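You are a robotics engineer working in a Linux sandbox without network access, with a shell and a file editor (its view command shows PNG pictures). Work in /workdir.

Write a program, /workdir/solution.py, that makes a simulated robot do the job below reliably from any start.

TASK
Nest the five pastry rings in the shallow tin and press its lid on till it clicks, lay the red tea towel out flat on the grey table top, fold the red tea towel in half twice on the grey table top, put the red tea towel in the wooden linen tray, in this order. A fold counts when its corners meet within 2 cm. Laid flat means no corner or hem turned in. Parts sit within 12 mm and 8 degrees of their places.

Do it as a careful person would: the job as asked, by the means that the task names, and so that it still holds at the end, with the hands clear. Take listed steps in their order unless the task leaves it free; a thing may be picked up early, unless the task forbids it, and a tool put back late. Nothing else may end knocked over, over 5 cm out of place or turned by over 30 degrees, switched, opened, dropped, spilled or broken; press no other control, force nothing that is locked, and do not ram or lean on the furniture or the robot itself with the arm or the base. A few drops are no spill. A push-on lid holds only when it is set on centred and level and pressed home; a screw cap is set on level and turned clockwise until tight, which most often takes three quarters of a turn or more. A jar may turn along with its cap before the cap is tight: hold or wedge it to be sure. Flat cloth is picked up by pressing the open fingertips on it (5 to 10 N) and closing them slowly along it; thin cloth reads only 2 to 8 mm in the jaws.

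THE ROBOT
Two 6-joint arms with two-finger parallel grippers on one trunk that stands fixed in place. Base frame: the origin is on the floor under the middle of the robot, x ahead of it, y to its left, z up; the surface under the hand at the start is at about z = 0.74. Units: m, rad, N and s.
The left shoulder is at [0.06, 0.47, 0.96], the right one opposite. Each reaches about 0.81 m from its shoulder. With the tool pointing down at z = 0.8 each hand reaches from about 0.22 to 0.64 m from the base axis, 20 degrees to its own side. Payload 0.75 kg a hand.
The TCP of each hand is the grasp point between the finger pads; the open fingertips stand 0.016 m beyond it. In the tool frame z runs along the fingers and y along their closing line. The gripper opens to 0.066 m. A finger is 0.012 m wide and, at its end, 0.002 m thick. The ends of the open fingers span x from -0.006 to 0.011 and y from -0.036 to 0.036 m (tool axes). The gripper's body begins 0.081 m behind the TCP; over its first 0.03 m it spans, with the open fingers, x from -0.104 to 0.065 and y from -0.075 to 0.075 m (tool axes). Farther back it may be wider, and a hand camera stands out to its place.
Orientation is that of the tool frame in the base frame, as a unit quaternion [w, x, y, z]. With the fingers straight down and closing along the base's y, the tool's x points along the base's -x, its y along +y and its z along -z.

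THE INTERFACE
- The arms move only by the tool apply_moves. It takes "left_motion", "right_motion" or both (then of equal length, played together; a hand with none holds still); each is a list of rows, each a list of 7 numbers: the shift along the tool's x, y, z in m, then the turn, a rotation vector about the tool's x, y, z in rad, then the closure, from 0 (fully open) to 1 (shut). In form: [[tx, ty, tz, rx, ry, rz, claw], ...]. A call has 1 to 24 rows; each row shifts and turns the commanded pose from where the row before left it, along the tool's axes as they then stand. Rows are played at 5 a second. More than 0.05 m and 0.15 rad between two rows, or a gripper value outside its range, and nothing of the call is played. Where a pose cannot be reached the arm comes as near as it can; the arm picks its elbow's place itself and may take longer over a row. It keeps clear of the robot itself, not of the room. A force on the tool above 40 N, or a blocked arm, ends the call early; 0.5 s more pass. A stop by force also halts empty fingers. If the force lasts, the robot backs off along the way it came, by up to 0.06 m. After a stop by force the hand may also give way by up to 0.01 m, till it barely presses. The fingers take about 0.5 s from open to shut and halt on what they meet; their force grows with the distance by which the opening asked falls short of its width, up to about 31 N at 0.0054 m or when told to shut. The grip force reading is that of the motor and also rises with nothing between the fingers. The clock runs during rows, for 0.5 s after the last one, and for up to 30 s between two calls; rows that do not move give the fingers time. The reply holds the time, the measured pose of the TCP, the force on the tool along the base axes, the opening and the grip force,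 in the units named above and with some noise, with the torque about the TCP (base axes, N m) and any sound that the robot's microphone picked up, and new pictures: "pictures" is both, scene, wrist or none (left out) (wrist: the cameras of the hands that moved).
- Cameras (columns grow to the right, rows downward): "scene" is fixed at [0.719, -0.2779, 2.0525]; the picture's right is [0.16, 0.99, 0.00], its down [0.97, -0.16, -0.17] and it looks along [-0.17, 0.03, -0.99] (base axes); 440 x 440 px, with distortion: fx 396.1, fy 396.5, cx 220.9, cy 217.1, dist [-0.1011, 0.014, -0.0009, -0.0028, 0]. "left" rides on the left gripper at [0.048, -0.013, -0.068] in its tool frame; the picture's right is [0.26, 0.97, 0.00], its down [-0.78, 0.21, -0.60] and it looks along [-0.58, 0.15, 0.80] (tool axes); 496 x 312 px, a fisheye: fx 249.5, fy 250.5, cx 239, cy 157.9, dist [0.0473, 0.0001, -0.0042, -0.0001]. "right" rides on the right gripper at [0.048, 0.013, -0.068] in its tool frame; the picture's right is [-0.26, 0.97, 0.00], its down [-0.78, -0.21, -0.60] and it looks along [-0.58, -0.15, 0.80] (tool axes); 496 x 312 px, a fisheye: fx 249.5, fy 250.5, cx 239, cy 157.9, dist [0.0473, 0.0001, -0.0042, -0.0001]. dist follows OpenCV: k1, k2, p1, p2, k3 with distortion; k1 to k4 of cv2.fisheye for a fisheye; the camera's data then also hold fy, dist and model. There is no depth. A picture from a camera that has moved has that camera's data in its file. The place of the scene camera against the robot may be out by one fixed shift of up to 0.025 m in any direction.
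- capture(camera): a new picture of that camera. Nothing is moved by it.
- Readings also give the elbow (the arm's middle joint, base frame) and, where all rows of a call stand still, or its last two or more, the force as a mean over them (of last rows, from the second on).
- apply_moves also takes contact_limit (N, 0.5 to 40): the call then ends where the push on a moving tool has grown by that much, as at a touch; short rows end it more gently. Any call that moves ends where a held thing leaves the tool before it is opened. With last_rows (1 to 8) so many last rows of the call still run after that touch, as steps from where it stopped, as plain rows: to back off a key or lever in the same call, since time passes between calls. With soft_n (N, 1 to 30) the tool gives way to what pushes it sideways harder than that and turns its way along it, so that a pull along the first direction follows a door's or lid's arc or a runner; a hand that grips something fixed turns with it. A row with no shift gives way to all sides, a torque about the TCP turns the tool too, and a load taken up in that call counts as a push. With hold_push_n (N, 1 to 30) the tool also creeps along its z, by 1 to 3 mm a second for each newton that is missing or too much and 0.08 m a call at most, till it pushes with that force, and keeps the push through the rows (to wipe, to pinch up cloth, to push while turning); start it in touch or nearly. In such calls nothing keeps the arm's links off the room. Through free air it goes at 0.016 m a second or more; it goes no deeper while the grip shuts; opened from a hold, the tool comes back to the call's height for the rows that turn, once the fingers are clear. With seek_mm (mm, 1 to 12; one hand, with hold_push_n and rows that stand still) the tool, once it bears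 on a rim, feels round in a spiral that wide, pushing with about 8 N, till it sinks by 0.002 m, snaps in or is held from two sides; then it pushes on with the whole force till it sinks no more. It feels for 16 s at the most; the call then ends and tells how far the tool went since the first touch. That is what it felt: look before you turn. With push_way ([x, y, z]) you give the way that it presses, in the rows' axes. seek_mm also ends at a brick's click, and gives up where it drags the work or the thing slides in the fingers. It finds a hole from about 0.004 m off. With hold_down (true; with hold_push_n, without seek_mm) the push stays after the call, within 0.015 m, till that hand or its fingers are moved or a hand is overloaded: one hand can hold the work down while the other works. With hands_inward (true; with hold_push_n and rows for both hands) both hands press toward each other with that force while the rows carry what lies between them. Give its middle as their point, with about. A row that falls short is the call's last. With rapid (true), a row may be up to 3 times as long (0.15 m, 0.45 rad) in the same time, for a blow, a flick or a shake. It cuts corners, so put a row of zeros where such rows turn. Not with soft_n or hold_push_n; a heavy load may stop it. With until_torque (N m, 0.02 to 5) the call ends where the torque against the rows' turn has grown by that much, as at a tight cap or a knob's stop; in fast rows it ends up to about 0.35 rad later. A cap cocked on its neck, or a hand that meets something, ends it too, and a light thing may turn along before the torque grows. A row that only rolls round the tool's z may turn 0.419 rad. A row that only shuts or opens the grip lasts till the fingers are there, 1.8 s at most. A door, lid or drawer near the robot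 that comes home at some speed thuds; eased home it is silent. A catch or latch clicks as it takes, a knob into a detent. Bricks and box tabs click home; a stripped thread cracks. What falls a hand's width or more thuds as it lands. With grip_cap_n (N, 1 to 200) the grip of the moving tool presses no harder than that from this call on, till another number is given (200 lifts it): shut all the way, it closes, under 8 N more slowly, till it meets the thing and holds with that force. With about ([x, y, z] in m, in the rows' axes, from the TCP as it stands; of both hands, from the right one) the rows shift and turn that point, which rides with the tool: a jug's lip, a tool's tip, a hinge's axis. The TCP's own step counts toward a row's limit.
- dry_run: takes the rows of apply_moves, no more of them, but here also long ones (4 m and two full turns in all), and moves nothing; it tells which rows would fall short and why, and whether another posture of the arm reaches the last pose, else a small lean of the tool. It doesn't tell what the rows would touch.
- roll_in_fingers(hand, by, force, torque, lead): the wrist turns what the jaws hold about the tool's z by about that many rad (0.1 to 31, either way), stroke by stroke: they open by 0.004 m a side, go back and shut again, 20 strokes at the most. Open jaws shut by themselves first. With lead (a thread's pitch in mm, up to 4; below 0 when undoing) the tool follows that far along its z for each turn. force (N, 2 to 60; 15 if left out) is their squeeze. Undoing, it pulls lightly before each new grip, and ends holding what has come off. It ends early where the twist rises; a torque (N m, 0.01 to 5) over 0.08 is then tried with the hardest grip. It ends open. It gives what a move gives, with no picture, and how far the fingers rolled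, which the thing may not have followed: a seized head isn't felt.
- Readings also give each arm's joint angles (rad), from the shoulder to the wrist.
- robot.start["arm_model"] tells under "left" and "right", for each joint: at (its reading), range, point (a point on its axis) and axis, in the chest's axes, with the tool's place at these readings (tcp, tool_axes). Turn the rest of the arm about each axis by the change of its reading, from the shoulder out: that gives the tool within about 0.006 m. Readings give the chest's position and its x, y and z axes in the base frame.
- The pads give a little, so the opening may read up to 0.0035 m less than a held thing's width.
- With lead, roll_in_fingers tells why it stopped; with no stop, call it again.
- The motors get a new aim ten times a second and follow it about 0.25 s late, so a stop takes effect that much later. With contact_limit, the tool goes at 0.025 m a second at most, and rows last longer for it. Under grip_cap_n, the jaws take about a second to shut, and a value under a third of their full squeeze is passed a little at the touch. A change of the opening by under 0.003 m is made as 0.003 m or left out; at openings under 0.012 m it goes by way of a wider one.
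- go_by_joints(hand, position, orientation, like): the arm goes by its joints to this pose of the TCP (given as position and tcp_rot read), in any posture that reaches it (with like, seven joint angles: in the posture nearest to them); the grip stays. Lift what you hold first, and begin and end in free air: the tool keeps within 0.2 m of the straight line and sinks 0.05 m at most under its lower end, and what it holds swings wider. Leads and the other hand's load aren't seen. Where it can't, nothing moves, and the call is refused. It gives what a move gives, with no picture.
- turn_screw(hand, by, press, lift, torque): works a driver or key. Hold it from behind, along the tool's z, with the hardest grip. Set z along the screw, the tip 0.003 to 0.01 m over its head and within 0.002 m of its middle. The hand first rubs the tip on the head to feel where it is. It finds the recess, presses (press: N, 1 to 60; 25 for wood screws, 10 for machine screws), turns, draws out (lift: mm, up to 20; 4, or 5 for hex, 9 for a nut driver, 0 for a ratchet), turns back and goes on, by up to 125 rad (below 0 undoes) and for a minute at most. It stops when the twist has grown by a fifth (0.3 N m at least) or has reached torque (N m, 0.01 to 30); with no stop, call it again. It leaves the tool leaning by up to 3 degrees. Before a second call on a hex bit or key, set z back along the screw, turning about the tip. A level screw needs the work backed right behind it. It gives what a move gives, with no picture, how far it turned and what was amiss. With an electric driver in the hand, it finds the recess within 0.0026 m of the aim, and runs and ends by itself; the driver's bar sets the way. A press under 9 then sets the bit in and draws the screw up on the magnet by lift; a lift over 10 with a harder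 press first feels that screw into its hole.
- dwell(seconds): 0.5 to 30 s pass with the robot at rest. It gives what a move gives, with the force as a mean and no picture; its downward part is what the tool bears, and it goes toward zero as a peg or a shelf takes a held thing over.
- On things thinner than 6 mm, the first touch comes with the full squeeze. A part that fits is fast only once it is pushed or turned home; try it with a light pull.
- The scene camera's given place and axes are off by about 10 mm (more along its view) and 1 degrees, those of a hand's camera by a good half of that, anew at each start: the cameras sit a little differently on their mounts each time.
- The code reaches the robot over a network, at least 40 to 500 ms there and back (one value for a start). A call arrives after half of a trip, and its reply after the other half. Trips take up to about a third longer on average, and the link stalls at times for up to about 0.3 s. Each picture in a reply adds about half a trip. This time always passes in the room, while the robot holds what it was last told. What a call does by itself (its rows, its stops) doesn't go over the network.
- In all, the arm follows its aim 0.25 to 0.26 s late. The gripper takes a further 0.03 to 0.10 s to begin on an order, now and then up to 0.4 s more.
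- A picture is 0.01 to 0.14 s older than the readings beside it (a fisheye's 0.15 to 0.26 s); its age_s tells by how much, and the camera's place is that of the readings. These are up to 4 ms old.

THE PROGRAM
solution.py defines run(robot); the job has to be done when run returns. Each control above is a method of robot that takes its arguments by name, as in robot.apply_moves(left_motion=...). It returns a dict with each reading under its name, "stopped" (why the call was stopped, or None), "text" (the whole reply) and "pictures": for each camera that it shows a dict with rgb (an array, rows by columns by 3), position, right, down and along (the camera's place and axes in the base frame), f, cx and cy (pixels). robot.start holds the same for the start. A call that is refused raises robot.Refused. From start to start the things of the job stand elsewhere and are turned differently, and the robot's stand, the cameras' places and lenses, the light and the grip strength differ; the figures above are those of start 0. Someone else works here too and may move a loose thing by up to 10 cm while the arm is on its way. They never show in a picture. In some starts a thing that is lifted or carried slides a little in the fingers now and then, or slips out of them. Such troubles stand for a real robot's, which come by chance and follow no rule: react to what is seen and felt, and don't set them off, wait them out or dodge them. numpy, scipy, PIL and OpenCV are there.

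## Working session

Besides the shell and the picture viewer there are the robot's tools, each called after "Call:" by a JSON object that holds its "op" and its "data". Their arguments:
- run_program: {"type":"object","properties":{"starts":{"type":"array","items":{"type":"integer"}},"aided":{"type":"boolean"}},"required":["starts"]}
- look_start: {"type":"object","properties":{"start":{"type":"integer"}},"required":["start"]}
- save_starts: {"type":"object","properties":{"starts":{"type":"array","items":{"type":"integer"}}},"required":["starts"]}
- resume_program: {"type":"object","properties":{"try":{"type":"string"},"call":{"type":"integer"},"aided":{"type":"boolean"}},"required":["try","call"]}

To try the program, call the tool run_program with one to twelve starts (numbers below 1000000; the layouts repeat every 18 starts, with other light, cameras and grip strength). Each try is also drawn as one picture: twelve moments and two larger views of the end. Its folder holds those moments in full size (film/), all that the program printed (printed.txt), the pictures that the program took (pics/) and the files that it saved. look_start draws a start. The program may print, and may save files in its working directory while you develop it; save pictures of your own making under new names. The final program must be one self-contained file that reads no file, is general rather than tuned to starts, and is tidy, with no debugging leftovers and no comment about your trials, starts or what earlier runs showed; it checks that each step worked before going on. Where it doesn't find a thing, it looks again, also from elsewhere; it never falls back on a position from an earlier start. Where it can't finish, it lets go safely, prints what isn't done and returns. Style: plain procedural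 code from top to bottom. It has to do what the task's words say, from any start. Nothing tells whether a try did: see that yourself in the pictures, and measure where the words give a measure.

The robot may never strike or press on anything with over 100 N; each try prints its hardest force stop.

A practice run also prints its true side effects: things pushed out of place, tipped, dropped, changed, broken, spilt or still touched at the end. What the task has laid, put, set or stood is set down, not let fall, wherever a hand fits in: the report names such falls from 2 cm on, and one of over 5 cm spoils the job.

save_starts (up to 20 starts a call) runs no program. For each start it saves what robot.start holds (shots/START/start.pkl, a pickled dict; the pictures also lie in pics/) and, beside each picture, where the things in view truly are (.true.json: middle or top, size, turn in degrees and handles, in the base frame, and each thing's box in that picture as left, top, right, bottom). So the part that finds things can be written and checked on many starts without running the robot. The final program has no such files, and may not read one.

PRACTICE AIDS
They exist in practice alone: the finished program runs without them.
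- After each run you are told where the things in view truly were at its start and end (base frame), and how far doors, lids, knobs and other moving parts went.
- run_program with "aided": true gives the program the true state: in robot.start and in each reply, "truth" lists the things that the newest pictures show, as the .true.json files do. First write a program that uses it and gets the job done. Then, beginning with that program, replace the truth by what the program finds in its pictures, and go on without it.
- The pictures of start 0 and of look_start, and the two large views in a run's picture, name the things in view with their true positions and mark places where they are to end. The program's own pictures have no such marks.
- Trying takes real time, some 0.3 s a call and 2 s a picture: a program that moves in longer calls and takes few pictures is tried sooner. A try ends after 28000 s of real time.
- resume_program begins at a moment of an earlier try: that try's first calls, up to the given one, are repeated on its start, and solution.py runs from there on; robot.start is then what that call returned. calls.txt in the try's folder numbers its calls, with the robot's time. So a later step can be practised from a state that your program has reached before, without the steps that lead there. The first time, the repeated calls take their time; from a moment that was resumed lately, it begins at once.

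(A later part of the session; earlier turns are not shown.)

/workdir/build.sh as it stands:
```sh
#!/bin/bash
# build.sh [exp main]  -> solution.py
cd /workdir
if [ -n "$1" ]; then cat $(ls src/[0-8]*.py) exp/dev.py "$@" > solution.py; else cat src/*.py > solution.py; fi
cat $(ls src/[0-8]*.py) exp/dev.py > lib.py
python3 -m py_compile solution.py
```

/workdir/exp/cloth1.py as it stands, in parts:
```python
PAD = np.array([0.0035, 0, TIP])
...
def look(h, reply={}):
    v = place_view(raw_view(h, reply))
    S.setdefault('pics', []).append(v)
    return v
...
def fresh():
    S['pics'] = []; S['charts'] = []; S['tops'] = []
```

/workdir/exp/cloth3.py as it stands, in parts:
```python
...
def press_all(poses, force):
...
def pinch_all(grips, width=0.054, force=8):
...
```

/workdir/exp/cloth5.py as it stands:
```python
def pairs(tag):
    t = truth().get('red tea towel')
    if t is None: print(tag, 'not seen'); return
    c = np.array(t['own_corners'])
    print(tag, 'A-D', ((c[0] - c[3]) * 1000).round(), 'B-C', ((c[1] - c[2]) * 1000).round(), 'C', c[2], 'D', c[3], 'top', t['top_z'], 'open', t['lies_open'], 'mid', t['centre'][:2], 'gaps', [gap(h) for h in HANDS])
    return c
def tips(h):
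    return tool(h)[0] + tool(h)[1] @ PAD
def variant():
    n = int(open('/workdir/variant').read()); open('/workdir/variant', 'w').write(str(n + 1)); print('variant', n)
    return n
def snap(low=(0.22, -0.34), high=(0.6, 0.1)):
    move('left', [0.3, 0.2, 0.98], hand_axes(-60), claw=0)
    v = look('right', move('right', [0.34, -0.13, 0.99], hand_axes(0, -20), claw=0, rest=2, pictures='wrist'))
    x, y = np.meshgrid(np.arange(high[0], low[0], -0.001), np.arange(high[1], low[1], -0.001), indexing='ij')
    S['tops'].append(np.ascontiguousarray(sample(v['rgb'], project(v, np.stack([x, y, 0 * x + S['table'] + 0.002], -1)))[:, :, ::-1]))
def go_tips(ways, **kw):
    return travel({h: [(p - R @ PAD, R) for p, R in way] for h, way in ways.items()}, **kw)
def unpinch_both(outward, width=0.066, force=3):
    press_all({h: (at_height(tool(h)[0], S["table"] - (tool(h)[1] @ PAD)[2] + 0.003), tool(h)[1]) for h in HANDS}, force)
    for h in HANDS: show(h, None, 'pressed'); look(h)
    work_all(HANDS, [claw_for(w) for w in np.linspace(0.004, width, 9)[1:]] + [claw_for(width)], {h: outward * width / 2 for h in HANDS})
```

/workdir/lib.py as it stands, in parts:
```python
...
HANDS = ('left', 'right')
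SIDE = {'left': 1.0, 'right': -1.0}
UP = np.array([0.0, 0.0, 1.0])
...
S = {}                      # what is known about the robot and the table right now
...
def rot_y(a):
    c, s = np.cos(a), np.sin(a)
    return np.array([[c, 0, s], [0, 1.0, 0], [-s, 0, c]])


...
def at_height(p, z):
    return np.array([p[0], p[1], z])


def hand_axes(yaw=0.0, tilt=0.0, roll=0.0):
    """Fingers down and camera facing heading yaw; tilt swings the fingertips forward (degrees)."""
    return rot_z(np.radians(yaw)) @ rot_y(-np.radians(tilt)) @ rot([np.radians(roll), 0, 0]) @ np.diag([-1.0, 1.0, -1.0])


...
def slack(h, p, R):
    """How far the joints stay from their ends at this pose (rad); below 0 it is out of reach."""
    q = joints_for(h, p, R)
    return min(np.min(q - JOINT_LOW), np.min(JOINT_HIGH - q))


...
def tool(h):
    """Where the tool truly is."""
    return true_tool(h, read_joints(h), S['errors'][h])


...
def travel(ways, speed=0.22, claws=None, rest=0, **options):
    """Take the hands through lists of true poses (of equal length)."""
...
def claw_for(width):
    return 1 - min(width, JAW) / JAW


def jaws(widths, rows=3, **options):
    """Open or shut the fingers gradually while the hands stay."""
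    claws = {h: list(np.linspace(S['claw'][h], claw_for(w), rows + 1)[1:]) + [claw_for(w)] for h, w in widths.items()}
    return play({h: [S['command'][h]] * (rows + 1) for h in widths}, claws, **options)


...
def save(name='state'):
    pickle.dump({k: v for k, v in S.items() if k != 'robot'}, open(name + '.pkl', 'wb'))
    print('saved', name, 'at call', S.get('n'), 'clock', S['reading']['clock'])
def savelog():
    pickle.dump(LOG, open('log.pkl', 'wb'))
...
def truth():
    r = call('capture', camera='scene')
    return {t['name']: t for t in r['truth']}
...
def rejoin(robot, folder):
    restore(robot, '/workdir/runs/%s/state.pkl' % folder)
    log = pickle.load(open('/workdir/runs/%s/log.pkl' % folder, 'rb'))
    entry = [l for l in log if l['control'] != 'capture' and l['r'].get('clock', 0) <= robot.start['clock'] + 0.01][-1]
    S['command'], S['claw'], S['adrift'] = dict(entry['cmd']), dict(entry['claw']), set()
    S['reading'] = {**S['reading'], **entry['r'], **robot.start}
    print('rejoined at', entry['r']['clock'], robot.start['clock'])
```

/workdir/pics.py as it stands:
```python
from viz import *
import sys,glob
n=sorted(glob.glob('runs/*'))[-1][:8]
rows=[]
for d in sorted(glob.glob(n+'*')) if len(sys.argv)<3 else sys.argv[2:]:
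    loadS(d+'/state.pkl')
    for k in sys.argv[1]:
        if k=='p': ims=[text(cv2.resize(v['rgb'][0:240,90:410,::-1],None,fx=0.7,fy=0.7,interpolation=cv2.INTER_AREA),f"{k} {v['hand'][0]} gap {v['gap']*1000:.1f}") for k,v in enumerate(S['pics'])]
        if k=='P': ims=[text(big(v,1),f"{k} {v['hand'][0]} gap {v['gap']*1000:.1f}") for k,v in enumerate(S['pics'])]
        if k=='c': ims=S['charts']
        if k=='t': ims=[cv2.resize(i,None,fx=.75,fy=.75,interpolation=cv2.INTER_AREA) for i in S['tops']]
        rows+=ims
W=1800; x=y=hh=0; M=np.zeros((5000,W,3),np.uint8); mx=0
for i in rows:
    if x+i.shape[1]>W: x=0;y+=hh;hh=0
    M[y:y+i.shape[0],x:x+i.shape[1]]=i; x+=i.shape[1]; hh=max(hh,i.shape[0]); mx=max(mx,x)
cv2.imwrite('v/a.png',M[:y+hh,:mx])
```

View /workdir/v/a.png

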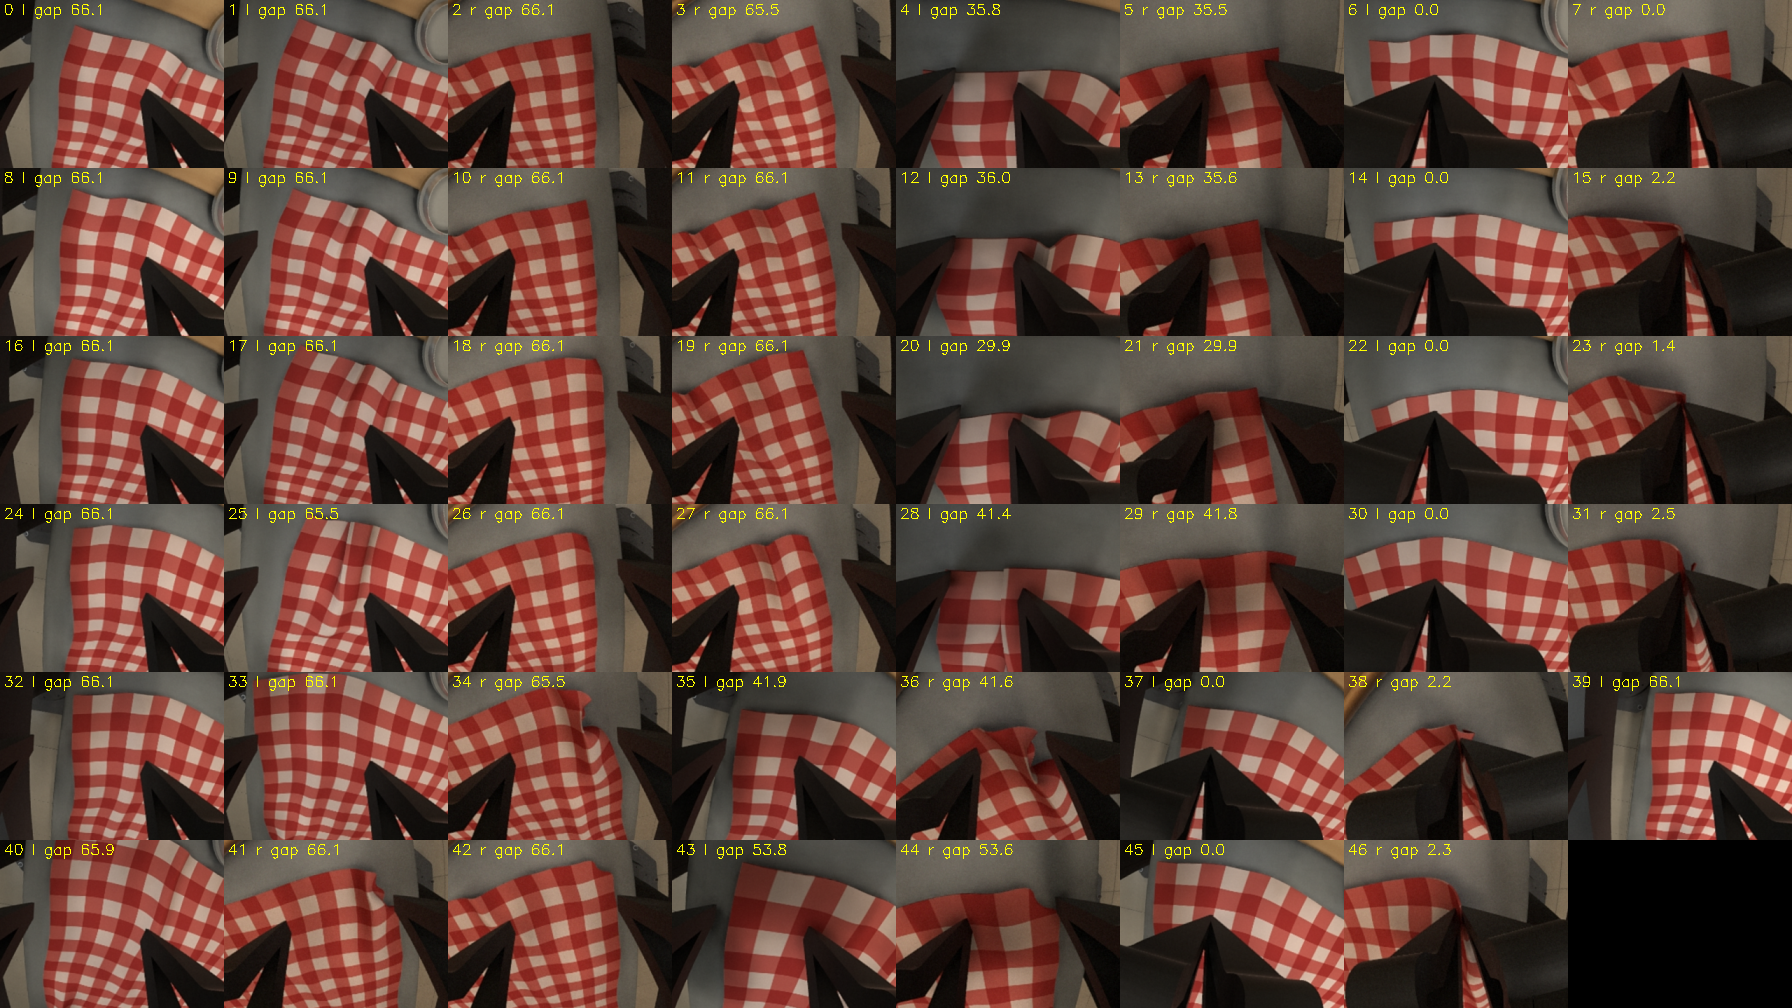

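```bash
cd /workdir; cat exp/e24.py; cat exp/e25.py; for d in runs/03[0-9]_start7 runs/04[0-2]_start7; do echo $d; grep -E "variant|fold 1|opened" $d/out.txt | cut -c1-200; done
```

```text
def run(robot):
    rejoin(robot, '029_start7'); fresh(); n = variant()
    z = S['table']
    c = pairs('near')
    corner = {h: at_height(c[k], 0.749) + {'left': [0.001, -0.005, 0], 'right': [0.006, 0.015, -0.002]}[h] for h, k in (('left', 3), ('right', 2))}
    def way(*marks):
        out = {}
        for h in HANDS:
            out[h] = []
            for d, u, roll in marks:
                p = corner[h] + [d, 0, u]
                for tilt in range(0, 40, 2):
                    R = rot_y(np.radians(roll)) @ hand_axes(S['facing'][h], tilt)
                    if slack(h, p - R @ PAD, R) > 0.05: break
                out[h].append((p, R))
        return out
    marks, width = [([(0.06, 0.04, 40), (0.047, 0.016, 40), (0.053, 0.005, 15), (0.055, 0.0, 0)], 0.034),
                    ([(0.05, 0.04, 0), (0.042, 0.021, 0), (0.056, 0.008, 0), (0.063, 0.0, 0)], 0.034)][n]
    go_tips(way(*marks[:2]), speed=0.06, rest=1)
    pairs('touch'); look('left'); look('right')
    go_tips(way(*marks[2:]), speed=0.06)
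    pairs('down')
    unpinch_both(np.array([-1.0, 0, 0]), width, 8)
    for h in HANDS: show(h); look(h)
    c = pairs('opened')
    travel({h: [(tool(h)[0] + 0.08 * UP, tool(h)[1])] for h in HANDS}, speed=0.12)
    c = pairs('fold 1'); look('left'); look('right'); snap()
    save(); savelog()
def run(robot):
    rejoin(robot, '024_start7'); fresh()
    z = S['table'] = 0.742; y = -0.12; S['lean'] = 0
    half = 0.161
    def way(*marks):
        out = {h: [] for h in HANDS}
        for x, u, roll in marks:
            for h in HANDS:
                p = np.array([x, y + half * SIDE[h], z + u])
                for tilt in range(0, 60, 2):
                    R = rot_y(-np.radians(roll)) @ hand_axes(-90, tilt * SIDE[h])
                    if slack(h, p - R @ PAD, R) > 0.05: break
                out[h].append((p, R))
        return out
    for r0, r1, u in ((30, 0, 0.004), (30, 40, 0.006), (30, 0, 0.004), (30, 40, 0.006)):
        go_tips(way((0.45, 0.2, 30), (0.56, 0.29, r0)), rest=6)
        pairs('hang')
        go_tips(way((0.53, 0.25, r0), (0.47, 0.17, r0), (0.36, 0.04, r1)), speed=0.2)
        pairs('nearly')
        go_tips(way((0.345, u, r1)), speed=0.08)
        pairs('down %d' % r1)
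        go_tips(way((0.29, u, r1)), speed=0.08)
        pairs('dragged')
    jaws({h: 0.03 for h in HANDS}, rows=2)
    travel({h: [(tool(h)[0] + 0.08 * UP, tool(h)[1])] for h in HANDS}, speed=0.12)
    c = pairs('fold 1'); look('left'); look('right'); snap()
    save(); savelog()
runs/030_start7
[253.1] variant 0
runs/031_start7
[253.1] variant 1
runs/032_start7
[253.1] variant 2
runs/033_start7
[253.1] variant 3
runs/034_start7
[253.1] variant 0
[259.9] opened A-D [15. -7.  1.] B-C [20. -1.  2.] C [ 0.265 -0.293  0.741] D [0.282 0.058 0.743] top 0.778 open 0.49 mid [0.388, -0.125] gaps [0.0504, 0.05]
[262.7] fold 1 A-D [15. -7.  1.] B-C [20. -1.  2.] C [ 0.265 -0.293  0.741] D [0.282 0.058 0.743] top 0.778 open 0.49 mid [0.388, -0.125] gaps [0.0504, 0.05]
runs/035_start7
[253.1] variant 1
[265.3] opened A-D [35.  4.  0.] B-C [-5.  1.  1.] C [ 0.244 -0.291  0.74 ] D [0.222 0.045 0.742] top 0.772 open 0.48 mid [0.353, -0.117] gaps [0.0653, 0.065]
[268.1] fold 1 A-D [33.  3.  2.] B-C [-6.  2.  2.] C [ 0.243 -0.294  0.741] D [0.221 0.047 0.742] top 0.773 open 0.49 mid [0.35, -0.117] gaps [0.0659, 0.0659]
runs/036_start7
[253.1] variant 2
[265.1] opened A-D [ -5. -11.   1.] B-C [ 5. -4.  3.] C [ 0.229 -0.285  0.741] D [0.266 0.062 0.741] top 0.763 open 0.5 mid [0.364, -0.121] gaps [0.0655, 0.0652]
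[268.0] fold 1 A-D [-7. -9. -2.] B-C [ 5. -5.  2.] C [ 0.229 -0.284  0.741] D [0.265 0.066 0.744] top 0.761 open 0.5 mid [0.363, -0.12] gaps [0.0655, 0.0659]
runs/037_start7
[253.1] variant 3
[260.0] opened A-D [18. -5.  4.] B-C [16.  0.  3.] C [ 0.267 -0.294  0.741] D [0.285 0.059 0.743] top 0.777 open 0.49 mid [0.388, -0.125] gaps [0.0495, 0.0495]
[262.9] fold 1 A-D [18. -5.  4.] B-C [17.  0.  3.] C [ 0.265 -0.293  0.741] D [0.283 0.059 0.743] top 0.777 open 0.49 mid [0.388, -0.125] gaps [0.0502, 0.05]
runs/038_start7
[253.1] variant 0
[271.5] opened A-D [ 2. -5.  1.] B-C [-15.  -1.   6.] C [ 0.278 -0.293  0.741] D [0.287 0.057 0.741] top 0.761 open 0.47 mid [0.381, -0.126] gaps [0.0302, 0.0301]
[274.4] fold 1 A-D [ 1. -4.  2.] B-C [-14.   1.   1.] C [ 0.268 -0.292  0.741] D [0.285 0.059 0.741] top 0.761 open 0.47 mid [0.38, -0.125] gaps [0.0302, 0.0301]
runs/039_start7
[253.1] variant 1
[262.7] opened A-D [-13.  -4.  -1.] B-C [-24.  -4.   0.] C [ 0.287 -0.293  0.741] D [0.3   0.055 0.742] top 0.77 open 0.46 mid [0.377, -0.127] gaps [0.0304, 0.0301]
[265.6] fold 1 A-D [-38.  -7.   0.] B-C [-23.  -3.   0.] C [ 0.273 -0.292  0.741] D [0.294 0.055 0.741] top 0.766 open 0.49 mid [0.375, -0.127] gaps [0.0302, 0.0301]
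runs/040_start7
[281.8] fold 1 A-D [-26.  16.   0.] B-C [-1. 14. -2.] C [ 0.562 -0.3    0.743] D [0.542 0.051 0.741] top 0.793 open 0.43 mid [0.438, -0.129] gaps [0.0304, 0.0295]
runs/041_start7
[253.1] variant 0
[271.9] opened A-D [38.  4. -1.] B-C [-3.  8.  6.] C [ 0.284 -0.296  0.74 ] D [0.264 0.049 0.743] top 0.772 open 0.49 mid [0.389, -0.119] gaps [0.0329, 0.0335]
[276.1] fold 1 A-D [36.  7.  0.] B-C [-6. 10.  2.] C [ 0.281 -0.296  0.741] D [0.258 0.05  0.743] top 0.774 open 0.5 mid [0.385, -0.116] gaps [0.0335, 0.0338]
runs/042_start7
[253.1] variant 1
[268.1] opened A-D [44.  0.  0.] B-C [31.  6.  7.] C [ 0.26  -0.291  0.741] D [0.264 0.055 0.743] top 0.765 open 0.49 mid [0.383, -0.119] gaps [0.0338, 0.0328]
[272.3] fold 1 A-D [44.  1.  3.] B-C [27.  4.  2.] C [ 0.254 -0.292  0.741] D [0.259 0.057 0.743] top 0.765 open 0.49 mid [0.376, -0.12] gaps [0.0344, 0.0338]
```

```bash
cd /workdir
cat > exp/e27.py <<'E'
def run(robot):
    rejoin(robot, '029_start7'); fresh(); n = variant()
    z = S['table']
    c = pairs('near')
    off = {'left': np.array([0.001, 0.002, 0]), 'right': np.array([0.006, 0.003, -0.002])}
    def corners():
        c = np.array(truth()['red tea towel']['own_corners'])
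        return {h: at_height(c[k], 0.749) + off[h] for h, k in (('left', 3), ('right', 2))}
    corner = corners()
    def way(*marks):
        out = {}
        for h in HANDS:
            out[h] = []
            for d, u, roll in marks:
                p = corner[h] + [d, -0.010 * SIDE[h], u]
                for tilt in range(0, 40, 2):
                    R = rot_y(np.radians(roll)) @ hand_axes(S['facing'][h], tilt)
                    if slack(h, p - R @ PAD, R) > 0.05: break
                out[h].append((p, R))
        return out
    def up():
        travel({h: [(tool(h)[0] - 0.07 * tool(h)[1][:, 2], tool(h)[1])] for h in HANDS}, speed=0.12)
    def pat(d):
        cc = corners()
        poses = {h: (cc[h] + [d, -0.033 * SIDE[h], -0.003] - hand_axes(0) @ PAD, hand_axes(0)) for h in HANDS}
        travel({h: [(p + 0.06 * UP, R)] for h, (p, R) in poses.items()}, claws={h: claw_for(0.05) for h in HANDS})
        for h in HANDS: look(h)
        press_all(poses, 3); up()
        pairs('patted'); look('left'); look('right')
    def shake():
        cc = corners()
        grips = {h: (cc[h] + [0.105, -0.016 * SIDE[h], -0.003], hand_axes(S['facing'][h])) for h in HANDS}
        pinch_all(grips)
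        pairs('pinched')
        start = {h: tips(h) for h in HANDS}
        def go(*marks, **kw):
            go_tips({h: [(at_height(start[h], 0.746 + u) + [d, 0, 0], grips[h][1]) for d, u in marks] for h in HANDS}, **kw)
        go((-0.05, 0.07), (-0.085, 0.11), speed=0.12, rest=3)
        pairs('lifted'); look('left'); look('right')
        go((-0.085, 0.085), (-0.06, 0.055), (-0.01, 0.01), (0.0, 0.003), speed=0.1)
        pairs('laid')
        unpinch_both(np.array([0.0, 0, 0]), 0.054, 4); up()
        pairs('shaken'); look('left'); look('right')
    marks, width = [([(0.07, 0.045, 45), (0.046, 0.018, 45), (0.05, 0.008, 45)], 0.02),
                    ([(0.06, 0.045, 0), (0.045, 0.028, 0)], 0.03),
                    ([(0.07, 0.045, 45), (0.040, 0.016, 45), (0.05, 0.004, 20), (0.05, 0.002, 0)], 0.05)][n]
    go_tips(way(*marks), speed=0.06, rest=1)
    pairs('down'); look('left'); look('right')
    jaws({h: width for h in HANDS}, rows=3)
    pairs('opened'); up()
    pairs('fold 1'); look('left'); look('right')
    if n == 1: shake()
    else: pat(0.045)
    snap()
    save(); savelog()
E
echo 0 > variant; ./build.sh exp/cloth[1-5].py exp/view.py exp/e27.py
```

```text
(no output)
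```

Call:
{"op": "resume_program", "data": {"try": "029_start7", "call": 132, "aided": true}}

```text
start 7: the program ran to its end; ended at 288 s after 24 calls; force stops 0; side effects: none; picture: runs/044_start7/film.png
truly, at the start (base frame, m): shallow tin middle [0.401, 0.094, 0.759], turned -3.0 degrees; purple pastry ring middle [0.465, 0.269, 0.767], turned 14.0 degrees; blue pastry ring middle [0.29, 0.167, 0.767], turned -96.0 degrees; green pastry ring middle [0.25, 0.262, 0.767], turned -18.0 degrees; yellow pastry ring middle [0.323, 0.269, 0.767], turned -131.0 degrees; red pastry ring middle [0.487, 0.156, 0.767], turned 73.0 degrees; deep tin lid middle [0.595, 0.187, 0.775], turned 37.0 degrees; red tea towel middle [0.437, -0.121, 0.757], its own corners [[0.315, -0.047, 0.77], [0.35, -0.241, 0.741], [0.578, -0.209, 0.755], [0.561, -0.054, 0.741]], 25% lying open; grey table top top [0.598, -0.123, 0.74], turned -90.0 degrees; linen tray top [0.422, -0.475, 0.746], turned -81.0 degrees; pastry board middle [0.378, 0.187, 0.746], turned -90.0 degrees; wooden coaster middle [0.614, 0.172, 0.744], turned -68.0 degrees; wooden linen tray middle [0.422, -0.475, 0.757], turned -81.0 degrees; blue washing tub middle [0.632, 0.391, 0.772], turned -90.0 degrees
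truly, at the end (base frame, m): shallow tin middle [0.406, 0.098, 0.759], turned 0.0 degrees; purple pastry ring middle [0.465, 0.269, 0.767], turned 14.0 degrees; blue pastry ring middle [0.29, 0.167, 0.767], turned -96.0 degrees; green pastry ring middle [0.25, 0.262, 0.767], turned -18.0 degrees; yellow pastry ring middle [0.323, 0.269, 0.767], turned -130.0 degrees; red pastry ring middle [0.487, 0.156, 0.767], turned 73.0 degrees; deep tin lid middle [0.595, 0.187, 0.775], turned 37.0 degrees; red tea towel middle [0.387, -0.126, 0.743], its own corners [[0.267, 0.042, 0.741], [0.278, -0.295, 0.744], [0.262, -0.294, 0.741], [0.282, 0.057, 0.743]], 50% lying open; grey table top top [0.598, -0.123, 0.74], turned -90.0 degrees; linen tray top [0.422, -0.475, 0.746], turned -81.0 degrees; pastry board middle [0.378, 0.187, 0.746], turned -90.0 degrees; wooden coaster middle [0.614, 0.172, 0.744], turned -68.0 degrees; wooden linen tray middle [0.422, -0.475, 0.757], turned -81.0 degrees; blue washing tub middle [0.632, 0.391, 0.772], turned -90.0 degrees
```

Call:
{"op": "resume_program", "data": {"try": "029_start7", "call": 132, "aided": true}}

```text
start 7: the program ran to its end; ended at 319 s after 43 calls; force stops 0; side effects: none; picture: runs/045_start7/film.png
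truly, at the start (base frame, m): shallow tin middle [0.401, 0.094, 0.759], turned -3.0 degrees; purple pastry ring middle [0.465, 0.269, 0.767], turned 14.0 degrees; blue pastry ring middle [0.29, 0.167, 0.767], turned -96.0 degrees; green pastry ring middle [0.25, 0.262, 0.767], turned -18.0 degrees; yellow pastry ring middle [0.323, 0.269, 0.767], turned -131.0 degrees; red pastry ring middle [0.487, 0.156, 0.767], turned 73.0 degrees; deep tin lid middle [0.595, 0.187, 0.775], turned 37.0 degrees; red tea towel middle [0.437, -0.121, 0.757], its own corners [[0.315, -0.047, 0.77], [0.35, -0.241, 0.741], [0.578, -0.209, 0.755], [0.561, -0.054, 0.741]], 25% lying open; grey table top top [0.598, -0.123, 0.74], turned -90.0 degrees; linen tray top [0.422, -0.475, 0.746], turned -81.0 degrees; pastry board middle [0.378, 0.187, 0.746], turned -90.0 degrees; wooden coaster middle [0.614, 0.172, 0.744], turned -68.0 degrees; wooden linen tray middle [0.422, -0.475, 0.757], turned -81.0 degrees; blue washing tub middle [0.632, 0.391, 0.772], turned -90.0 degrees
truly, at the end (base frame, m): shallow tin middle [0.401, 0.094, 0.759], turned -3.0 degrees; purple pastry ring middle [0.465, 0.269, 0.767], turned 14.0 degrees; blue pastry ring middle [0.29, 0.167, 0.767], turned -96.0 degrees; green pastry ring middle [0.25, 0.262, 0.767], turned -18.0 degrees; yellow pastry ring middle [0.323, 0.269, 0.767], turned -131.0 degrees; red pastry ring middle [0.487, 0.156, 0.767], turned 73.0 degrees; deep tin lid middle [0.595, 0.187, 0.775], turned 37.0 degrees; red tea towel middle [0.323, -0.114, 0.749], its own corners [[0.262, 0.056, 0.741], [0.248, -0.282, 0.741], [0.255, -0.267, 0.741], [0.283, 0.063, 0.741]], 25% lying open; grey table top top [0.598, -0.123, 0.74],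 turned -90.0 degrees; linen tray top [0.422, -0.475, 0.746], turned -81.0 degrees; pastry board middle [0.378, 0.187, 0.746], turned -90.0 degrees; wooden coaster middle [0.614, 0.172, 0.744], turned -68.0 degrees; wooden linen tray middle [0.422, -0.475, 0.757], turned -81.0 degrees; blue washing tub middle [0.632, 0.391, 0.772], turned -90.0 degrees
```

Call:
{"op": "resume_program", "data": {"try": "029_start7", "call": 132, "aided": true}}

```text
start 7: the program ran to its end; ended at 289 s after 24 calls; force stops 0; side effects: none; picture: runs/046_start7/film.png
truly, at the start (base frame, m): shallow tin middle [0.401, 0.094, 0.759], turned -3.0 degrees; purple pastry ring middle [0.465, 0.269, 0.767], turned 14.0 degrees; blue pastry ring middle [0.29, 0.167, 0.767], turned -96.0 degrees; green pastry ring middle [0.25, 0.262, 0.767], turned -18.0 degrees; yellow pastry ring middle [0.323, 0.269, 0.767], turned -131.0 degrees; red pastry ring middle [0.487, 0.156, 0.767], turned 73.0 degrees; deep tin lid middle [0.595, 0.187, 0.775], turned 37.0 degrees; red tea towel middle [0.437, -0.121, 0.757], its own corners [[0.315, -0.047, 0.77], [0.35, -0.241, 0.741], [0.578, -0.209, 0.755], [0.561, -0.054, 0.741]], 25% lying open; grey table top top [0.598, -0.123, 0.74], turned -90.0 degrees; linen tray top [0.422, -0.475, 0.746], turned -81.0 degrees; pastry board middle [0.378, 0.187, 0.746], turned -90.0 degrees; wooden coaster middle [0.614, 0.172, 0.744], turned -68.0 degrees; wooden linen tray middle [0.422, -0.475, 0.757], turned -81.0 degrees; blue washing tub middle [0.632, 0.391, 0.772], turned -90.0 degrees
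truly, at the end (base frame, m): shallow tin middle [0.401, 0.094, 0.759], turned -3.0 degrees; purple pastry ring middle [0.465, 0.269, 0.767], turned 14.0 degrees; blue pastry ring middle [0.29, 0.167, 0.767], turned -96.0 degrees; green pastry ring middle [0.25, 0.262, 0.767], turned -18.0 degrees; yellow pastry ring middle [0.323, 0.269, 0.767], turned -131.0 degrees; red pastry ring middle [0.487, 0.156, 0.767], turned 73.0 degrees; deep tin lid middle [0.595, 0.187, 0.775], turned 37.0 degrees; red tea towel middle [0.387, -0.125, 0.743], its own corners [[0.271, 0.046, 0.741], [0.278, -0.286, 0.743], [0.265, -0.294, 0.741], [0.279, 0.056, 0.743]], 49% lying open; grey table top top [0.598, -0.123, 0.74], turned -90.0 degrees; linen tray top [0.422, -0.475, 0.746], turned -81.0 degrees; pastry board middle [0.378, 0.187, 0.746], turned -90.0 degrees; wooden coaster middle [0.614, 0.172, 0.744], turned -68.0 degrees; wooden linen tray middle [0.422, -0.475, 0.757], turned -81.0 degrees; blue washing tub middle [0.632, 0.391, 0.772], turned -90.0 degrees
```

```bash
cd /workdir; for d in runs/04[4-6]_start7; do echo $d; grep -E "variant|A-D|short" $d/out.txt | cut -c1-200; done; python3 pics.py t runs/04[4-6]_start7
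```

```text
runs/044_start7
[253.1] variant 0
[253.1] near A-D [68. -7. 69.] B-C [67. -3. 73.] C [ 0.266 -0.294  0.741] D [0.282 0.058 0.743] top 0.844 open 0.49 mid [0.396, -0.126] gaps [0.0023, 0.0023]
[258.7] down A-D [38. -2. -1.] B-C [24.  2.  2.] C [ 0.273 -0.297  0.741] D [0.28  0.057 0.743] top 0.771 open 0.49 mid [0.389, -0.124] gaps [0.0023, 0.0022]
[263.4] opened A-D [36. -2.  4.] B-C [16.  0.  3.] C [ 0.27  -0.295  0.741] D [0.28  0.057 0.743] top 0.773 open 0.49 mid [0.389, -0.124] gaps [0.0196, 0.0196]
[266.0] fold 1 A-D [26. -4.  1.] B-C [15.  0.  3.] C [ 0.27  -0.295  0.741] D [0.28  0.057 0.743] top 0.776 open 0.49 mid [0.388, -0.124] gaps [0.0196, 0.0203]
[280.0] patted A-D [-15. -15.  -2.] B-C [16. -1.  3.] C [ 0.262 -0.294  0.741] D [0.282 0.057 0.743] top 0.763 open 0.5 mid [0.387, -0.126] gaps [0.0497, 0.0504]
runs/045_start7
[253.1] variant 1
[253.1] near A-D [68. -7. 69.] B-C [67. -3. 73.] C [ 0.266 -0.294  0.741] D [0.282 0.058 0.743] top 0.844 open 0.49 mid [0.396, -0.126] gaps [0.0023, 0.0023]
[257.4] down A-D [41. -2. 13.] B-C [31. -2. 16.] C [ 0.266 -0.294  0.741] D [0.282 0.058 0.743] top 0.788 open 0.49 mid [0.389, -0.124] gaps [0.0023, 0.0023]
[261.0] opened A-D [27. -2. -1.] B-C [34. -3.  2.] C [ 0.265 -0.293  0.741] D [0.282 0.058 0.744] top 0.761 open 0.49 mid [0.386, -0.124] gaps [0.0301, 0.0299]
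[263.8] fold 1 A-D [27. -2. -1.] B-C [34. -3.  2.] C [ 0.265 -0.293  0.741] D [0.282 0.058 0.744] top 0.761 open 0.49 mid [0.386, -0.124] gaps [0.0301, 0.0299]
[286.4] pinched A-D [30. -2. -1.] B-C [34. -4.  2.] C [ 0.273 -0.289  0.741] D [0.305 0.06  0.744] top 0.782 open 0.43 mid [0.384, -0.122] gaps [0.0049, 0.0025]
[290.4] lifted A-D [ -7.  -5. -18.] B-C [  7. -16.   5.] C [ 0.269 -0.277  0.741] D [0.309 0.064 0.766] top 0.873 open 0.15 mid [0.3, -0.116] gaps [0.0049, 0.0025]
[295.2] laid A-D [-18.  -4.  -3.] B-C [ -5. -14.   0.] C [ 0.273 -0.275  0.741] D [0.312 0.065 0.744] top 0.773 open 0.23 mid [0.339, -0.117] gaps [0.0049, 0.0025]
[310.2] shaken A-D [-21.  -7.   0.] B-C [ -7. -15.   0.] C [ 0.255 -0.267  0.741] D [0.283 0.063 0.741] top 0.775 open 0.25 mid [0.323, -0.114] gaps [0.0544, 0.0542]
runs/046_start7
[253.1] variant 2
[253.1] near A-D [68. -7. 69.] B-C [67. -3. 73.] C [ 0.266 -0.294  0.741] D [0.282 0.058 0.743] top 0.844 open 0.49 mid [0.396, -0.126] gaps [0.0023, 0.0023]
[259.6] down A-D [39. -1. -1.] B-C [29.  1.  2.] C [ 0.268 -0.295  0.741] D [0.281 0.055 0.743] top 0.771 open 0.49 mid [0.389, -0.124] gaps [0.0025, 0.0022]
[264.5] opened A-D [23. -4. -1.] B-C [25. -2.  2.] C [ 0.267 -0.294  0.741] D [0.281 0.057 0.744] top 0.776 open 0.49 mid [0.389, -0.125] gaps [0.0497, 0.0502]
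[267.2] fold 1 A-D [20. -4.  1.] B-C [25. -1.  2.] C [ 0.267 -0.294  0.741] D [0.281 0.057 0.744] top 0.776 open 0.49 mid [0.389, -0.125] gaps [0.0497, 0.0502]
[280.8] patted A-D [ -8. -10.  -2.] B-C [13.  8.  2.] C [ 0.265 -0.294  0.741] D [0.279 0.056 0.743] top 0.765 open 0.49 mid [0.387, -0.125] gaps [0.0497, 0.0502]
```

View /workdir/v/a.png

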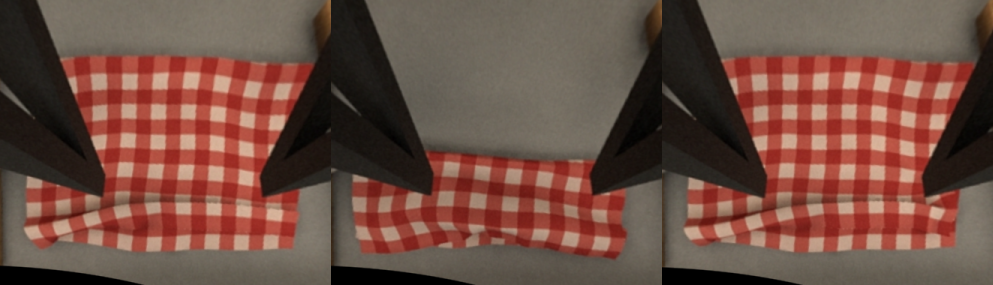

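```bash
cd /workdir; for d in runs/02[1-8]_start7 runs/040_start7; do echo $d; grep -E "A-D|towel|phase|offset" $d/out.txt | cut -c1-210; done; cat exp/cloth4.py exp/e22.py
```

```text
runs/021_start7
[139.5] swung towel [[0.53, 0.047, 1.013], [0.521, -0.3, 0.99], [0.759, -0.303, 0.743], [0.771, 0.048, 0.741]] open 0.51 top 1.035 sides [0.348 0.343 0.351 0.363] {}
[145.2] laid towel [[0.289, 0.049, 0.743], [0.268, -0.295, 0.741], [0.731, -0.308, 0.743], [0.735, 0.045, 0.741]] open 0.94 top 0.763 sides [0.345 0.463 0.353 0.446] {}
[157.7] end towel [[0.252, 0.057, 0.741], [0.221, -0.291, 0.741], [0.731, -0.308, 0.743], [0.735, 0.045, 0.741]] open 0.98 top 0.759 sides [0.349 0.51  0.353 0.483] {}
[169.9] flat towel [[0.252, 0.057, 0.741], [0.221, -0.291, 0.741], [0.731, -0.308, 0.743], [0.735, 0.045, 0.741]] open 0.98 top 0.759 sides [0.349 0.51  0.353 0.483] {}
[212.0] pinched towel [[0.244, 0.052, 0.741], [0.24, -0.302, 0.741], [0.696, -0.312, 0.743], [0.707, 0.041, 0.741]] open 0.91 top 0.783 sides [0.354 0.456 0.353 0.463] {}
[216.9] hang towel [[0.438, 0.044, 0.782], [0.419, -0.308, 0.799], [0.432, -0.295, 0.801], [0.448, 0.055, 0.814]] open 0.07 top 1.055 sides [0.353 0.018 0.351 0.035] {}
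[222.8] turned towel [[0.249, -0.006, 0.783], [0.603, -0.009, 0.788], [0.602, 0.0, 0.804], [0.251, 0.002, 0.809]] open 0.08 top 1.05 sides [0.354 0.018 0.351 0.027] {}
[228.8] laid towel [[0.259, -0.007, 0.741], [0.611, -0.014, 0.741], [0.602, -0.01, 0.741], [0.256, 0.004, 0.741]] open 0.45 top 0.768 sides [0.352 0.01  0.346 0.011] {}
[234.2] fold 1 towel [[0.259, -0.006, 0.741], [0.611, -0.014, 0.741], [0.602, -0.01, 0.741], [0.256, 0.005, 0.741]] open 0.46 top 0.764 sides [0.352 0.01  0.346 0.011] {}
runs/022_start7
[249.1] half towel [[0.259, -0.006, 0.741], [0.611, -0.014, 0.741], [0.602, -0.01, 0.741], [0.256, 0.005, 0.741]] open 0.46 top 0.764 sides [0.352 0.01  0.346 0.011] {}
[265.2] pinched towel [[0.258, -0.018, 0.741], [0.612, -0.025, 0.741], [0.601, -0.007, 0.741], [0.254, -0.011, 0.741]] open 0.45 top 0.791 sides [0.354 0.021 0.347 0.008] {}
[285.4] pinched towel [[0.275, -0.007, 0.741], [0.586, -0.005, 0.741], [0.561, 0.019, 0.741], [0.272, -0.001, 0.741]] open 0.44 top 0.793 sides [0.311 0.035 0.29  0.007] {}
[289.7] hang towel [[0.491, -0.004, 0.794], [0.511, 0.002, 0.792], [0.497, 0.02, 0.818], [0.462, -0.023, 0.799]] open 0.08 top 0.977 sides [0.021 0.035 0.059 0.035] {}
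[294.9] laid towel [[0.476, -0.003, 0.741], [0.485, 0.003, 0.741], [0.461, 0.027, 0.741], [0.449, -0.016, 0.741]] open 0.26 top 0.781 sides [0.011 0.034 0.045 0.03 ] {}
[300.2] fold 2 towel [[0.475, 0.001, 0.741], [0.485, 0.008, 0.741], [0.462, 0.032, 0.741], [0.448, -0.013, 0.741]] open 0.27 top 0.777 sides [0.012 0.033 0.047 0.03 ] {}
runs/023_start7
[174.2] flat towel [[0.252, 0.057, 0.741], [0.221, -0.291, 0.741], [0.731, -0.308, 0.743], [0.735, 0.045, 0.741]] open 0.98 top 0.759 sides [0.349 0.51  0.353 0.483] {}
[183.7] flat towel [[0.225, 0.056, 0.741], [0.222, -0.294, 0.741], [0.731, -0.308, 0.743], [0.735, 0.045, 0.741]] open 1.0 top 0.751 sides [0.35  0.509 0.353 0.51 ] {}
[207.9] pinched towel [[0.263, 0.075, 0.741], [0.239, -0.279, 0.741], [0.701, -0.308, 0.743], [0.709, 0.044, 0.741]] open 0.91 top 0.78 sides [0.355 0.463 0.352 0.447] {}
[212.8] hang towel [[0.451, 0.062, 0.801], [0.431, -0.291, 0.798], [0.442, -0.301, 0.802], [0.454, 0.048, 0.796]] open 0.06 top 1.055 sides [0.354 0.015 0.349 0.015] {}
[218.6] turned towel [[0.245, -0.006, 0.84], [0.592, -0.065, 0.822], [0.618, -0.042, 0.844], [0.27, -0.011, 0.827]] open 0.08 top 1.087 sides [0.352 0.041 0.35  0.029] {}
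[224.1] laid towel [[0.241, -0.048, 0.741], [0.595, -0.051, 0.741], [0.609, -0.039, 0.743], [0.272, -0.013, 0.741]] open 0.44 top 0.778 sides [0.354 0.019 0.338 0.047] {}
[229.3] fold 1 towel [[0.241, -0.049, 0.741], [0.595, -0.051, 0.741], [0.61, -0.039, 0.743], [0.272, -0.013, 0.741]] open 0.5 top 0.765 sides [0.354 0.019 0.339 0.048] {}
[239.3] fold 1 towel [[0.241, -0.049, 0.741], [0.595, -0.051, 0.741], [0.61, -0.039, 0.743], [0.272, -0.013, 0.741]] open 0.5 top 0.765 sides [0.354 0.019 0.339 0.048] {}
[271.9] pinched towel [[0.27, -0.046, 0.741], [0.572, -0.018, 0.741], [0.575, 0.005, 0.744], [0.294, -0.013, 0.741]] open 0.5 top 0.782 sides [0.303 0.023 0.282 0.041] {}
[276.8] hang towel [[0.564, 0.001, 0.783], [0.532, 0.033, 0.787], [0.534, 0.054, 0.797], [0.531, 0.03, 0.806]] open 0.16 top 0.96 sides [0.045 0.023 0.026 0.05 ] {}
[281.4] laid towel [[0.449, 0.025, 0.744], [0.436, 0.077, 0.741], [0.429, 0.091, 0.751], [0.416, 0.049, 0.741]] open 0.21 top 0.794 sides [0.054 0.019 0.045 0.041] {}
[286.8] fold 2 towel [[0.45, 0.026, 0.741], [0.437, 0.079, 0.741], [0.429, 0.091, 0.751], [0.417, 0.051, 0.741]] open 0.23 top 0.792 sides [0.055 0.018 0.043 0.041] {}
runs/024_start7
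[192.6] flat towel [[0.225, 0.056, 0.741], [0.222, -0.294, 0.741], [0.731, -0.308, 0.743], [0.735, 0.045, 0.741]] open 1.0 top 0.751 sides [0.35  0.509 0.353 0.51 ] {}
[220.3] pinched towel [[0.25, 0.061, 0.741], [0.239, -0.294, 0.741], [0.703, -0.31, 0.743], [0.713, 0.043, 0.741]] open 0.93 top 0.781 sides [0.355 0.464 0.353 0.463] {}
[225.2] hang towel [[0.428, 0.064, 0.8], [0.432, -0.29, 0.795], [0.445, -0.298, 0.798], [0.456, 0.049, 0.798]] open 0.07 top 1.053 sides [0.354 0.016 0.347 0.032] {}
[233.4] turned towel [[0.217, -0.284, 0.774], [0.569, -0.29, 0.748], [0.586, -0.274, 0.757], [0.239, -0.279, 0.757]] open 0.07 top 1.009 sides [0.353 0.025 0.347 0.028] {}
[237.1] laid towel [[0.237, -0.236, 0.741], [0.592, -0.235, 0.741], [0.608, -0.209, 0.741], [0.257, -0.235, 0.741]] open 0.5 top 0.777 sides [0.355 0.031 0.352 0.02 ] {}
[242.4] fold 1 towel [[0.239, -0.235, 0.741], [0.593, -0.235, 0.741], [0.61, -0.208, 0.741], [0.258, -0.233, 0.741]] open 0.52 top 0.758 sides [0.354 0.032 0.353 0.019] {}
[249.8] fold 1 towel [[0.239, -0.235, 0.741], [0.593, -0.235, 0.741], [0.61, -0.208, 0.741], [0.258, -0.233, 0.741]] open 0.52 top 0.758 sides [0.354 0.032 0.353 0.019] {}
[271.8] pinched towel [[0.264, -0.234, 0.741], [0.573, -0.23, 0.741], [0.593, -0.206, 0.741], [0.282, -0.234, 0.741]] open 0.45 top 0.783 sides [0.309 0.031 0.312 0.018] {}
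[276.9] hang towel [[0.555, -0.202, 0.772], [0.562, -0.206, 0.772], [0.563, -0.203, 0.751], [0.56, -0.22, 0.785]] open 0.09 top 0.977 sides [0.008 0.021 0.038 0.023] {}
[280.1] laid towel [[0.446, -0.222, 0.741], [0.467, -0.23, 0.744], [0.485, -0.222, 0.741], [0.439, -0.236, 0.742]] open 0.26 top 0.774 sides [0.023 0.02  0.048 0.016] {}
[284.7] fold 2 towel [[0.447, -0.222, 0.741], [0.468, -0.23, 0.744], [0.485, -0.222, 0.741], [0.44, -0.236, 0.742]] open 0.28 top 0.773 sides [0.023 0.019 0.047 0.016] {}
runs/025_start7
[214.0] flat towel [[0.225, 0.056, 0.741], [0.222, -0.294, 0.741], [0.731, -0.308, 0.743], [0.735, 0.045, 0.741]] open 1.0 top 0.751 sides [0.35  0.509 0.353 0.51 ] {}
runs/026_start7
runs/027_start7
runs/028_start7
[188.4] flat towel [[0.225, 0.056, 0.741], [0.222, -0.294, 0.741], [0.731, -0.308, 0.743], [0.735, 0.045, 0.741]] open 1.0 top 0.751 sides [0.35  0.509 0.353 0.51 ] {}
[206.9] pinched A-D [-510.   11.    0.] B-C [-510.   14.   -2.] C [ 0.731 -0.308  0.743] D [0.735 0.045 0.741] top 0.75 open 1.0 gaps [0.0, 0.0]
[216.0] hang A-D [-510.   11.    0.] B-C [-510.   14.   -2.] C [ 0.731 -0.308  0.743] D [0.735 0.045 0.741] top 0.75 open 1.0 gaps [0.0, 0.0]
[219.4] half laid A-D [-510.   11.    0.] B-C [-510.   14.   -2.] C [ 0.731 -0.308  0.743] D [0.735 0.045 0.741] top 0.75 open 1.0 gaps [0.0, 0.0]
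[232.6] near A-D [-510.   11.    0.] B-C [-510.   14.   -2.] C [ 0.731 -0.308  0.743] D [0.735 0.045 0.741] top 0.75 open 1.0 gaps [0.0, 0.0]
[236.1] over A-D [-510.   11.    0.] B-C [-510.   14.   -2.] C [ 0.731 -0.308  0.743] D [0.735 0.045 0.741] top 0.75 open 1.0 gaps [0.0, 0.0]
[240.6] opened A-D [-510.   11.    0.] B-C [-510.   14.   -2.] C [ 0.731 -0.308  0.743] D [0.735 0.045 0.741] top 0.75 open 1.0 gaps [0.0499, 0.0499]
[244.8] fold 1 A-D [-510.   11.    0.] B-C [-510.   14.   -2.] C [ 0.731 -0.308  0.743] D [0.735 0.045 0.741] top 0.75 open 1.0 gaps [0.0499, 0.0499]
runs/040_start7
[229.5] hang A-D [-25.  13.  -6.] B-C [-12.   9.  -9.] C [ 0.575 -0.297  0.787] D [0.587 0.053 0.793] top 1.04 open 0.09 mid [0.565, -0.12] gaps [0.0025, 0.0025]
[233.5] nearly A-D [-34.  18.  -5.] B-C [-12.  15.  -1.] C [ 0.547 -0.306  0.742] D [0.57  0.046 0.746] top 0.798 open 0.48 mid [0.432, -0.121] gaps [0.0023, 0.0025]
[236.1] down 0 A-D [-36.  18.  -5.] B-C [-13.  15.  -1.] C [ 0.549 -0.302  0.742] D [0.565 0.05  0.746] top 0.768 open 0.5 mid [0.429, -0.118] gaps [0.0025, 0.0025]
[239.0] dragged A-D [-37.  17.  -5.] B-C [-13.  15.  -1.] C [ 0.508 -0.29   0.742] D [0.508 0.062 0.746] top 0.769 open 0.5 mid [0.379, -0.112] gaps [0.0025, 0.0025]
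[244.1] hang A-D [-13.  12.  -6.] B-C [-15.   8. -11.] C [ 0.577 -0.296  0.788] D [0.581 0.054 0.793] top 1.039 open 0.08 mid [0.563, -0.12] gaps [0.0025, 0.0025]
[247.2] nearly A-D [-8. 15. -1.] B-C [-4. 13. -2.] C [ 0.546 -0.302  0.743] D [0.555 0.05  0.742] top 0.869 open 0.34 mid [0.454, -0.12] gaps [0.0023, 0.0025]
[249.0] down 40 A-D [-8. 15. -1.] B-C [-4. 13. -2.] C [ 0.546 -0.302  0.743] D [0.555 0.05  0.742] top 0.868 open 0.36 mid [0.453, -0.12] gaps [0.0025, 0.0025]
[250.9] dragged A-D [-9. 15. -1.] B-C [-4. 13. -2.] C [ 0.546 -0.302  0.743] D [0.555 0.05  0.742] top 0.865 open 0.37 mid [0.449, -0.12] gaps [0.0023, 0.0025]
[255.5] hang A-D [-20.  15.  -7.] B-C [-12.   8. -12.] C [ 0.573 -0.281  0.782] D [0.587 0.064 0.81 ] top 1.053 open 0.08 mid [0.56, -0.113] gaps [0.0025, 0.0025]
[259.4] nearly A-D [-16.  14.   0.] B-C [-4. 13. -2.] C [ 0.551 -0.293  0.743] D [0.543 0.059 0.741] top 0.806 open 0.46 mid [0.428, -0.118] gaps [0.0023, 0.0025]
[262.1] down 0 A-D [-15.  15.   0.] B-C [-4. 14. -2.] C [ 0.548 -0.296  0.743] D [0.542 0.058 0.741] top 0.773 open 0.47 mid [0.425, -0.118] gaps [0.0025, 0.0025]
[264.9] dragged A-D [-16.  15.   1.] B-C [-3. 13. -2.] C [ 0.492 -0.3    0.743] D [0.501 0.053 0.741] top 0.773 open 0.47 mid [0.376, -0.118] gaps [0.0025, 0.0025]
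[269.9] hang A-D [-15.  13.  -5.] B-C [-15.  10. -11.] C [ 0.575 -0.284  0.781] D [0.583 0.065 0.807] top 1.051 open 0.08 mid [0.56, -0.114] gaps [0.0023, 0.0025]
[273.0] nearly A-D [-26.  18.   0.] B-C [ 0. 13. -2.] C [ 0.551 -0.296  0.743] D [0.551 0.054 0.741] top 0.864 open 0.35 mid [0.447, -0.12] gaps [0.0023, 0.0025]
[274.7] down 40 A-D [-26.  18.   0.] B-C [ 0. 13. -2.] C [ 0.551 -0.296  0.743] D [0.551 0.054 0.741] top 0.863 open 0.36 mid [0.446, -0.119] gaps [0.0023, 0.0025]
[276.6] dragged A-D [-25.  18.   0.] B-C [-1. 14. -2.] C [ 0.552 -0.297  0.743] D [0.55  0.054 0.741] top 0.861 open 0.37 mid [0.443, -0.12] gaps [0.0023, 0.0025]
[281.8] fold 1 A-D [-26.  16.   0.] B-C [-1. 14. -2.] C [ 0.562 -0.3    0.743] D [0.542 0.051 0.741] top 0.793 open 0.43 mid [0.438, -0.129] gaps [0.0304, 0.0295]
def redness(view):
    t = tint(view['rgb']) - S['grey'][view['hand']]
    return t[..., 0] + 0.6 * t[..., 1], 1 - cv2.dilate(S['fingers'][view['hand']], disc(3)).astype(np.float32)
def profile(view, origin, along, inward, span, depth, z):
    s = np.arange(span[0], span[1], 0.0005); d = np.arange(depth[0], depth[1], 0.001)
    P = at_height(origin, z) + s[None, :, None] * along + d[:, None, None] * inward
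    uv = project(view, P)
    red, _ = redness(view)
    free = sample(cv2.erode((view['rgb'][:, :, 0] > 55).astype(np.float32), disc(2)), uv) > 0.99
    return s, sample(red, uv), free
def phase(view, origin, along, inward, span, depth, z, period=0.04):
    s, r, w = profile(view, origin, along, inward, span, depth, z)
    # fit r = row constant + amplitude * square wave
    best = []
    w = w.astype(float); n = np.maximum(w.sum(1, keepdims=True), 1)
    r = (r - (r * w).sum(1, keepdims=True) / n) * w
    shifts = np.arange(0, period, 0.00025)
    for m in shifts:
        t = np.tanh(6 * np.sin(2 * np.pi * (s + m) / period))[None] * w
        t = (t - t.sum(1, keepdims=True) / n) * w
        best.append((r * t).sum() / np.sqrt((t * t).sum() * (r * r).sum() + 1e-9))
    return shifts[np.argmax(best)], max(best)
def pairs(tag):
    t = truth().get('red tea towel')
    if t is None: print(tag, 'not seen'); return
    c = np.array(t['own_corners'])
    print(tag, 'D-A', ((c[3] - c[0]) * 1000).round(), 'C-B', ((c[2] - c[1]) * 1000).round(), 'A', c[0], 'B', c[1], 'gaps', [gap(h) for h in HANDS], round(held_half(), 4))
    return c
def run(robot):
    rejoin(robot, '024_start7'); fresh()
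    z = S['table'] = 0.742; y = -0.12; S['lean'] = 0
    half = 0.162
    carry([((0.40, y, z + 0.31), half, 0)], rest=4)
    pairs('hang')
    for h in HANDS:
        P, R = tool(h); tips = P + R @ PAD
        for a in (20, 40, 60, 80, 40, 0, -20, 0):
            Q = rot_y(-np.radians(a)) @ R
            if slack(h, tips - Q @ PAD, Q) < 0.02: print('skip', a); continue
            move(h, tips - Q @ PAD, Q, rest=6)
            pairs('%s roll %d' % (h, a))
    x = 0.42
    for yy in (0.0, -0.1, -0.2, -0.275, -0.1, 0.0):
        carry([((x, yy, z + 0.33), half, 90)], rest=8)
        pairs('turned %.2f tilt %d' % (yy, degrees_between(tool('left')[1][:, 2], -UP)))
    carry([((0.40, y, z + 0.31), half, 0)], rest=8)
    pairs('back')
    save(); savelog()
```

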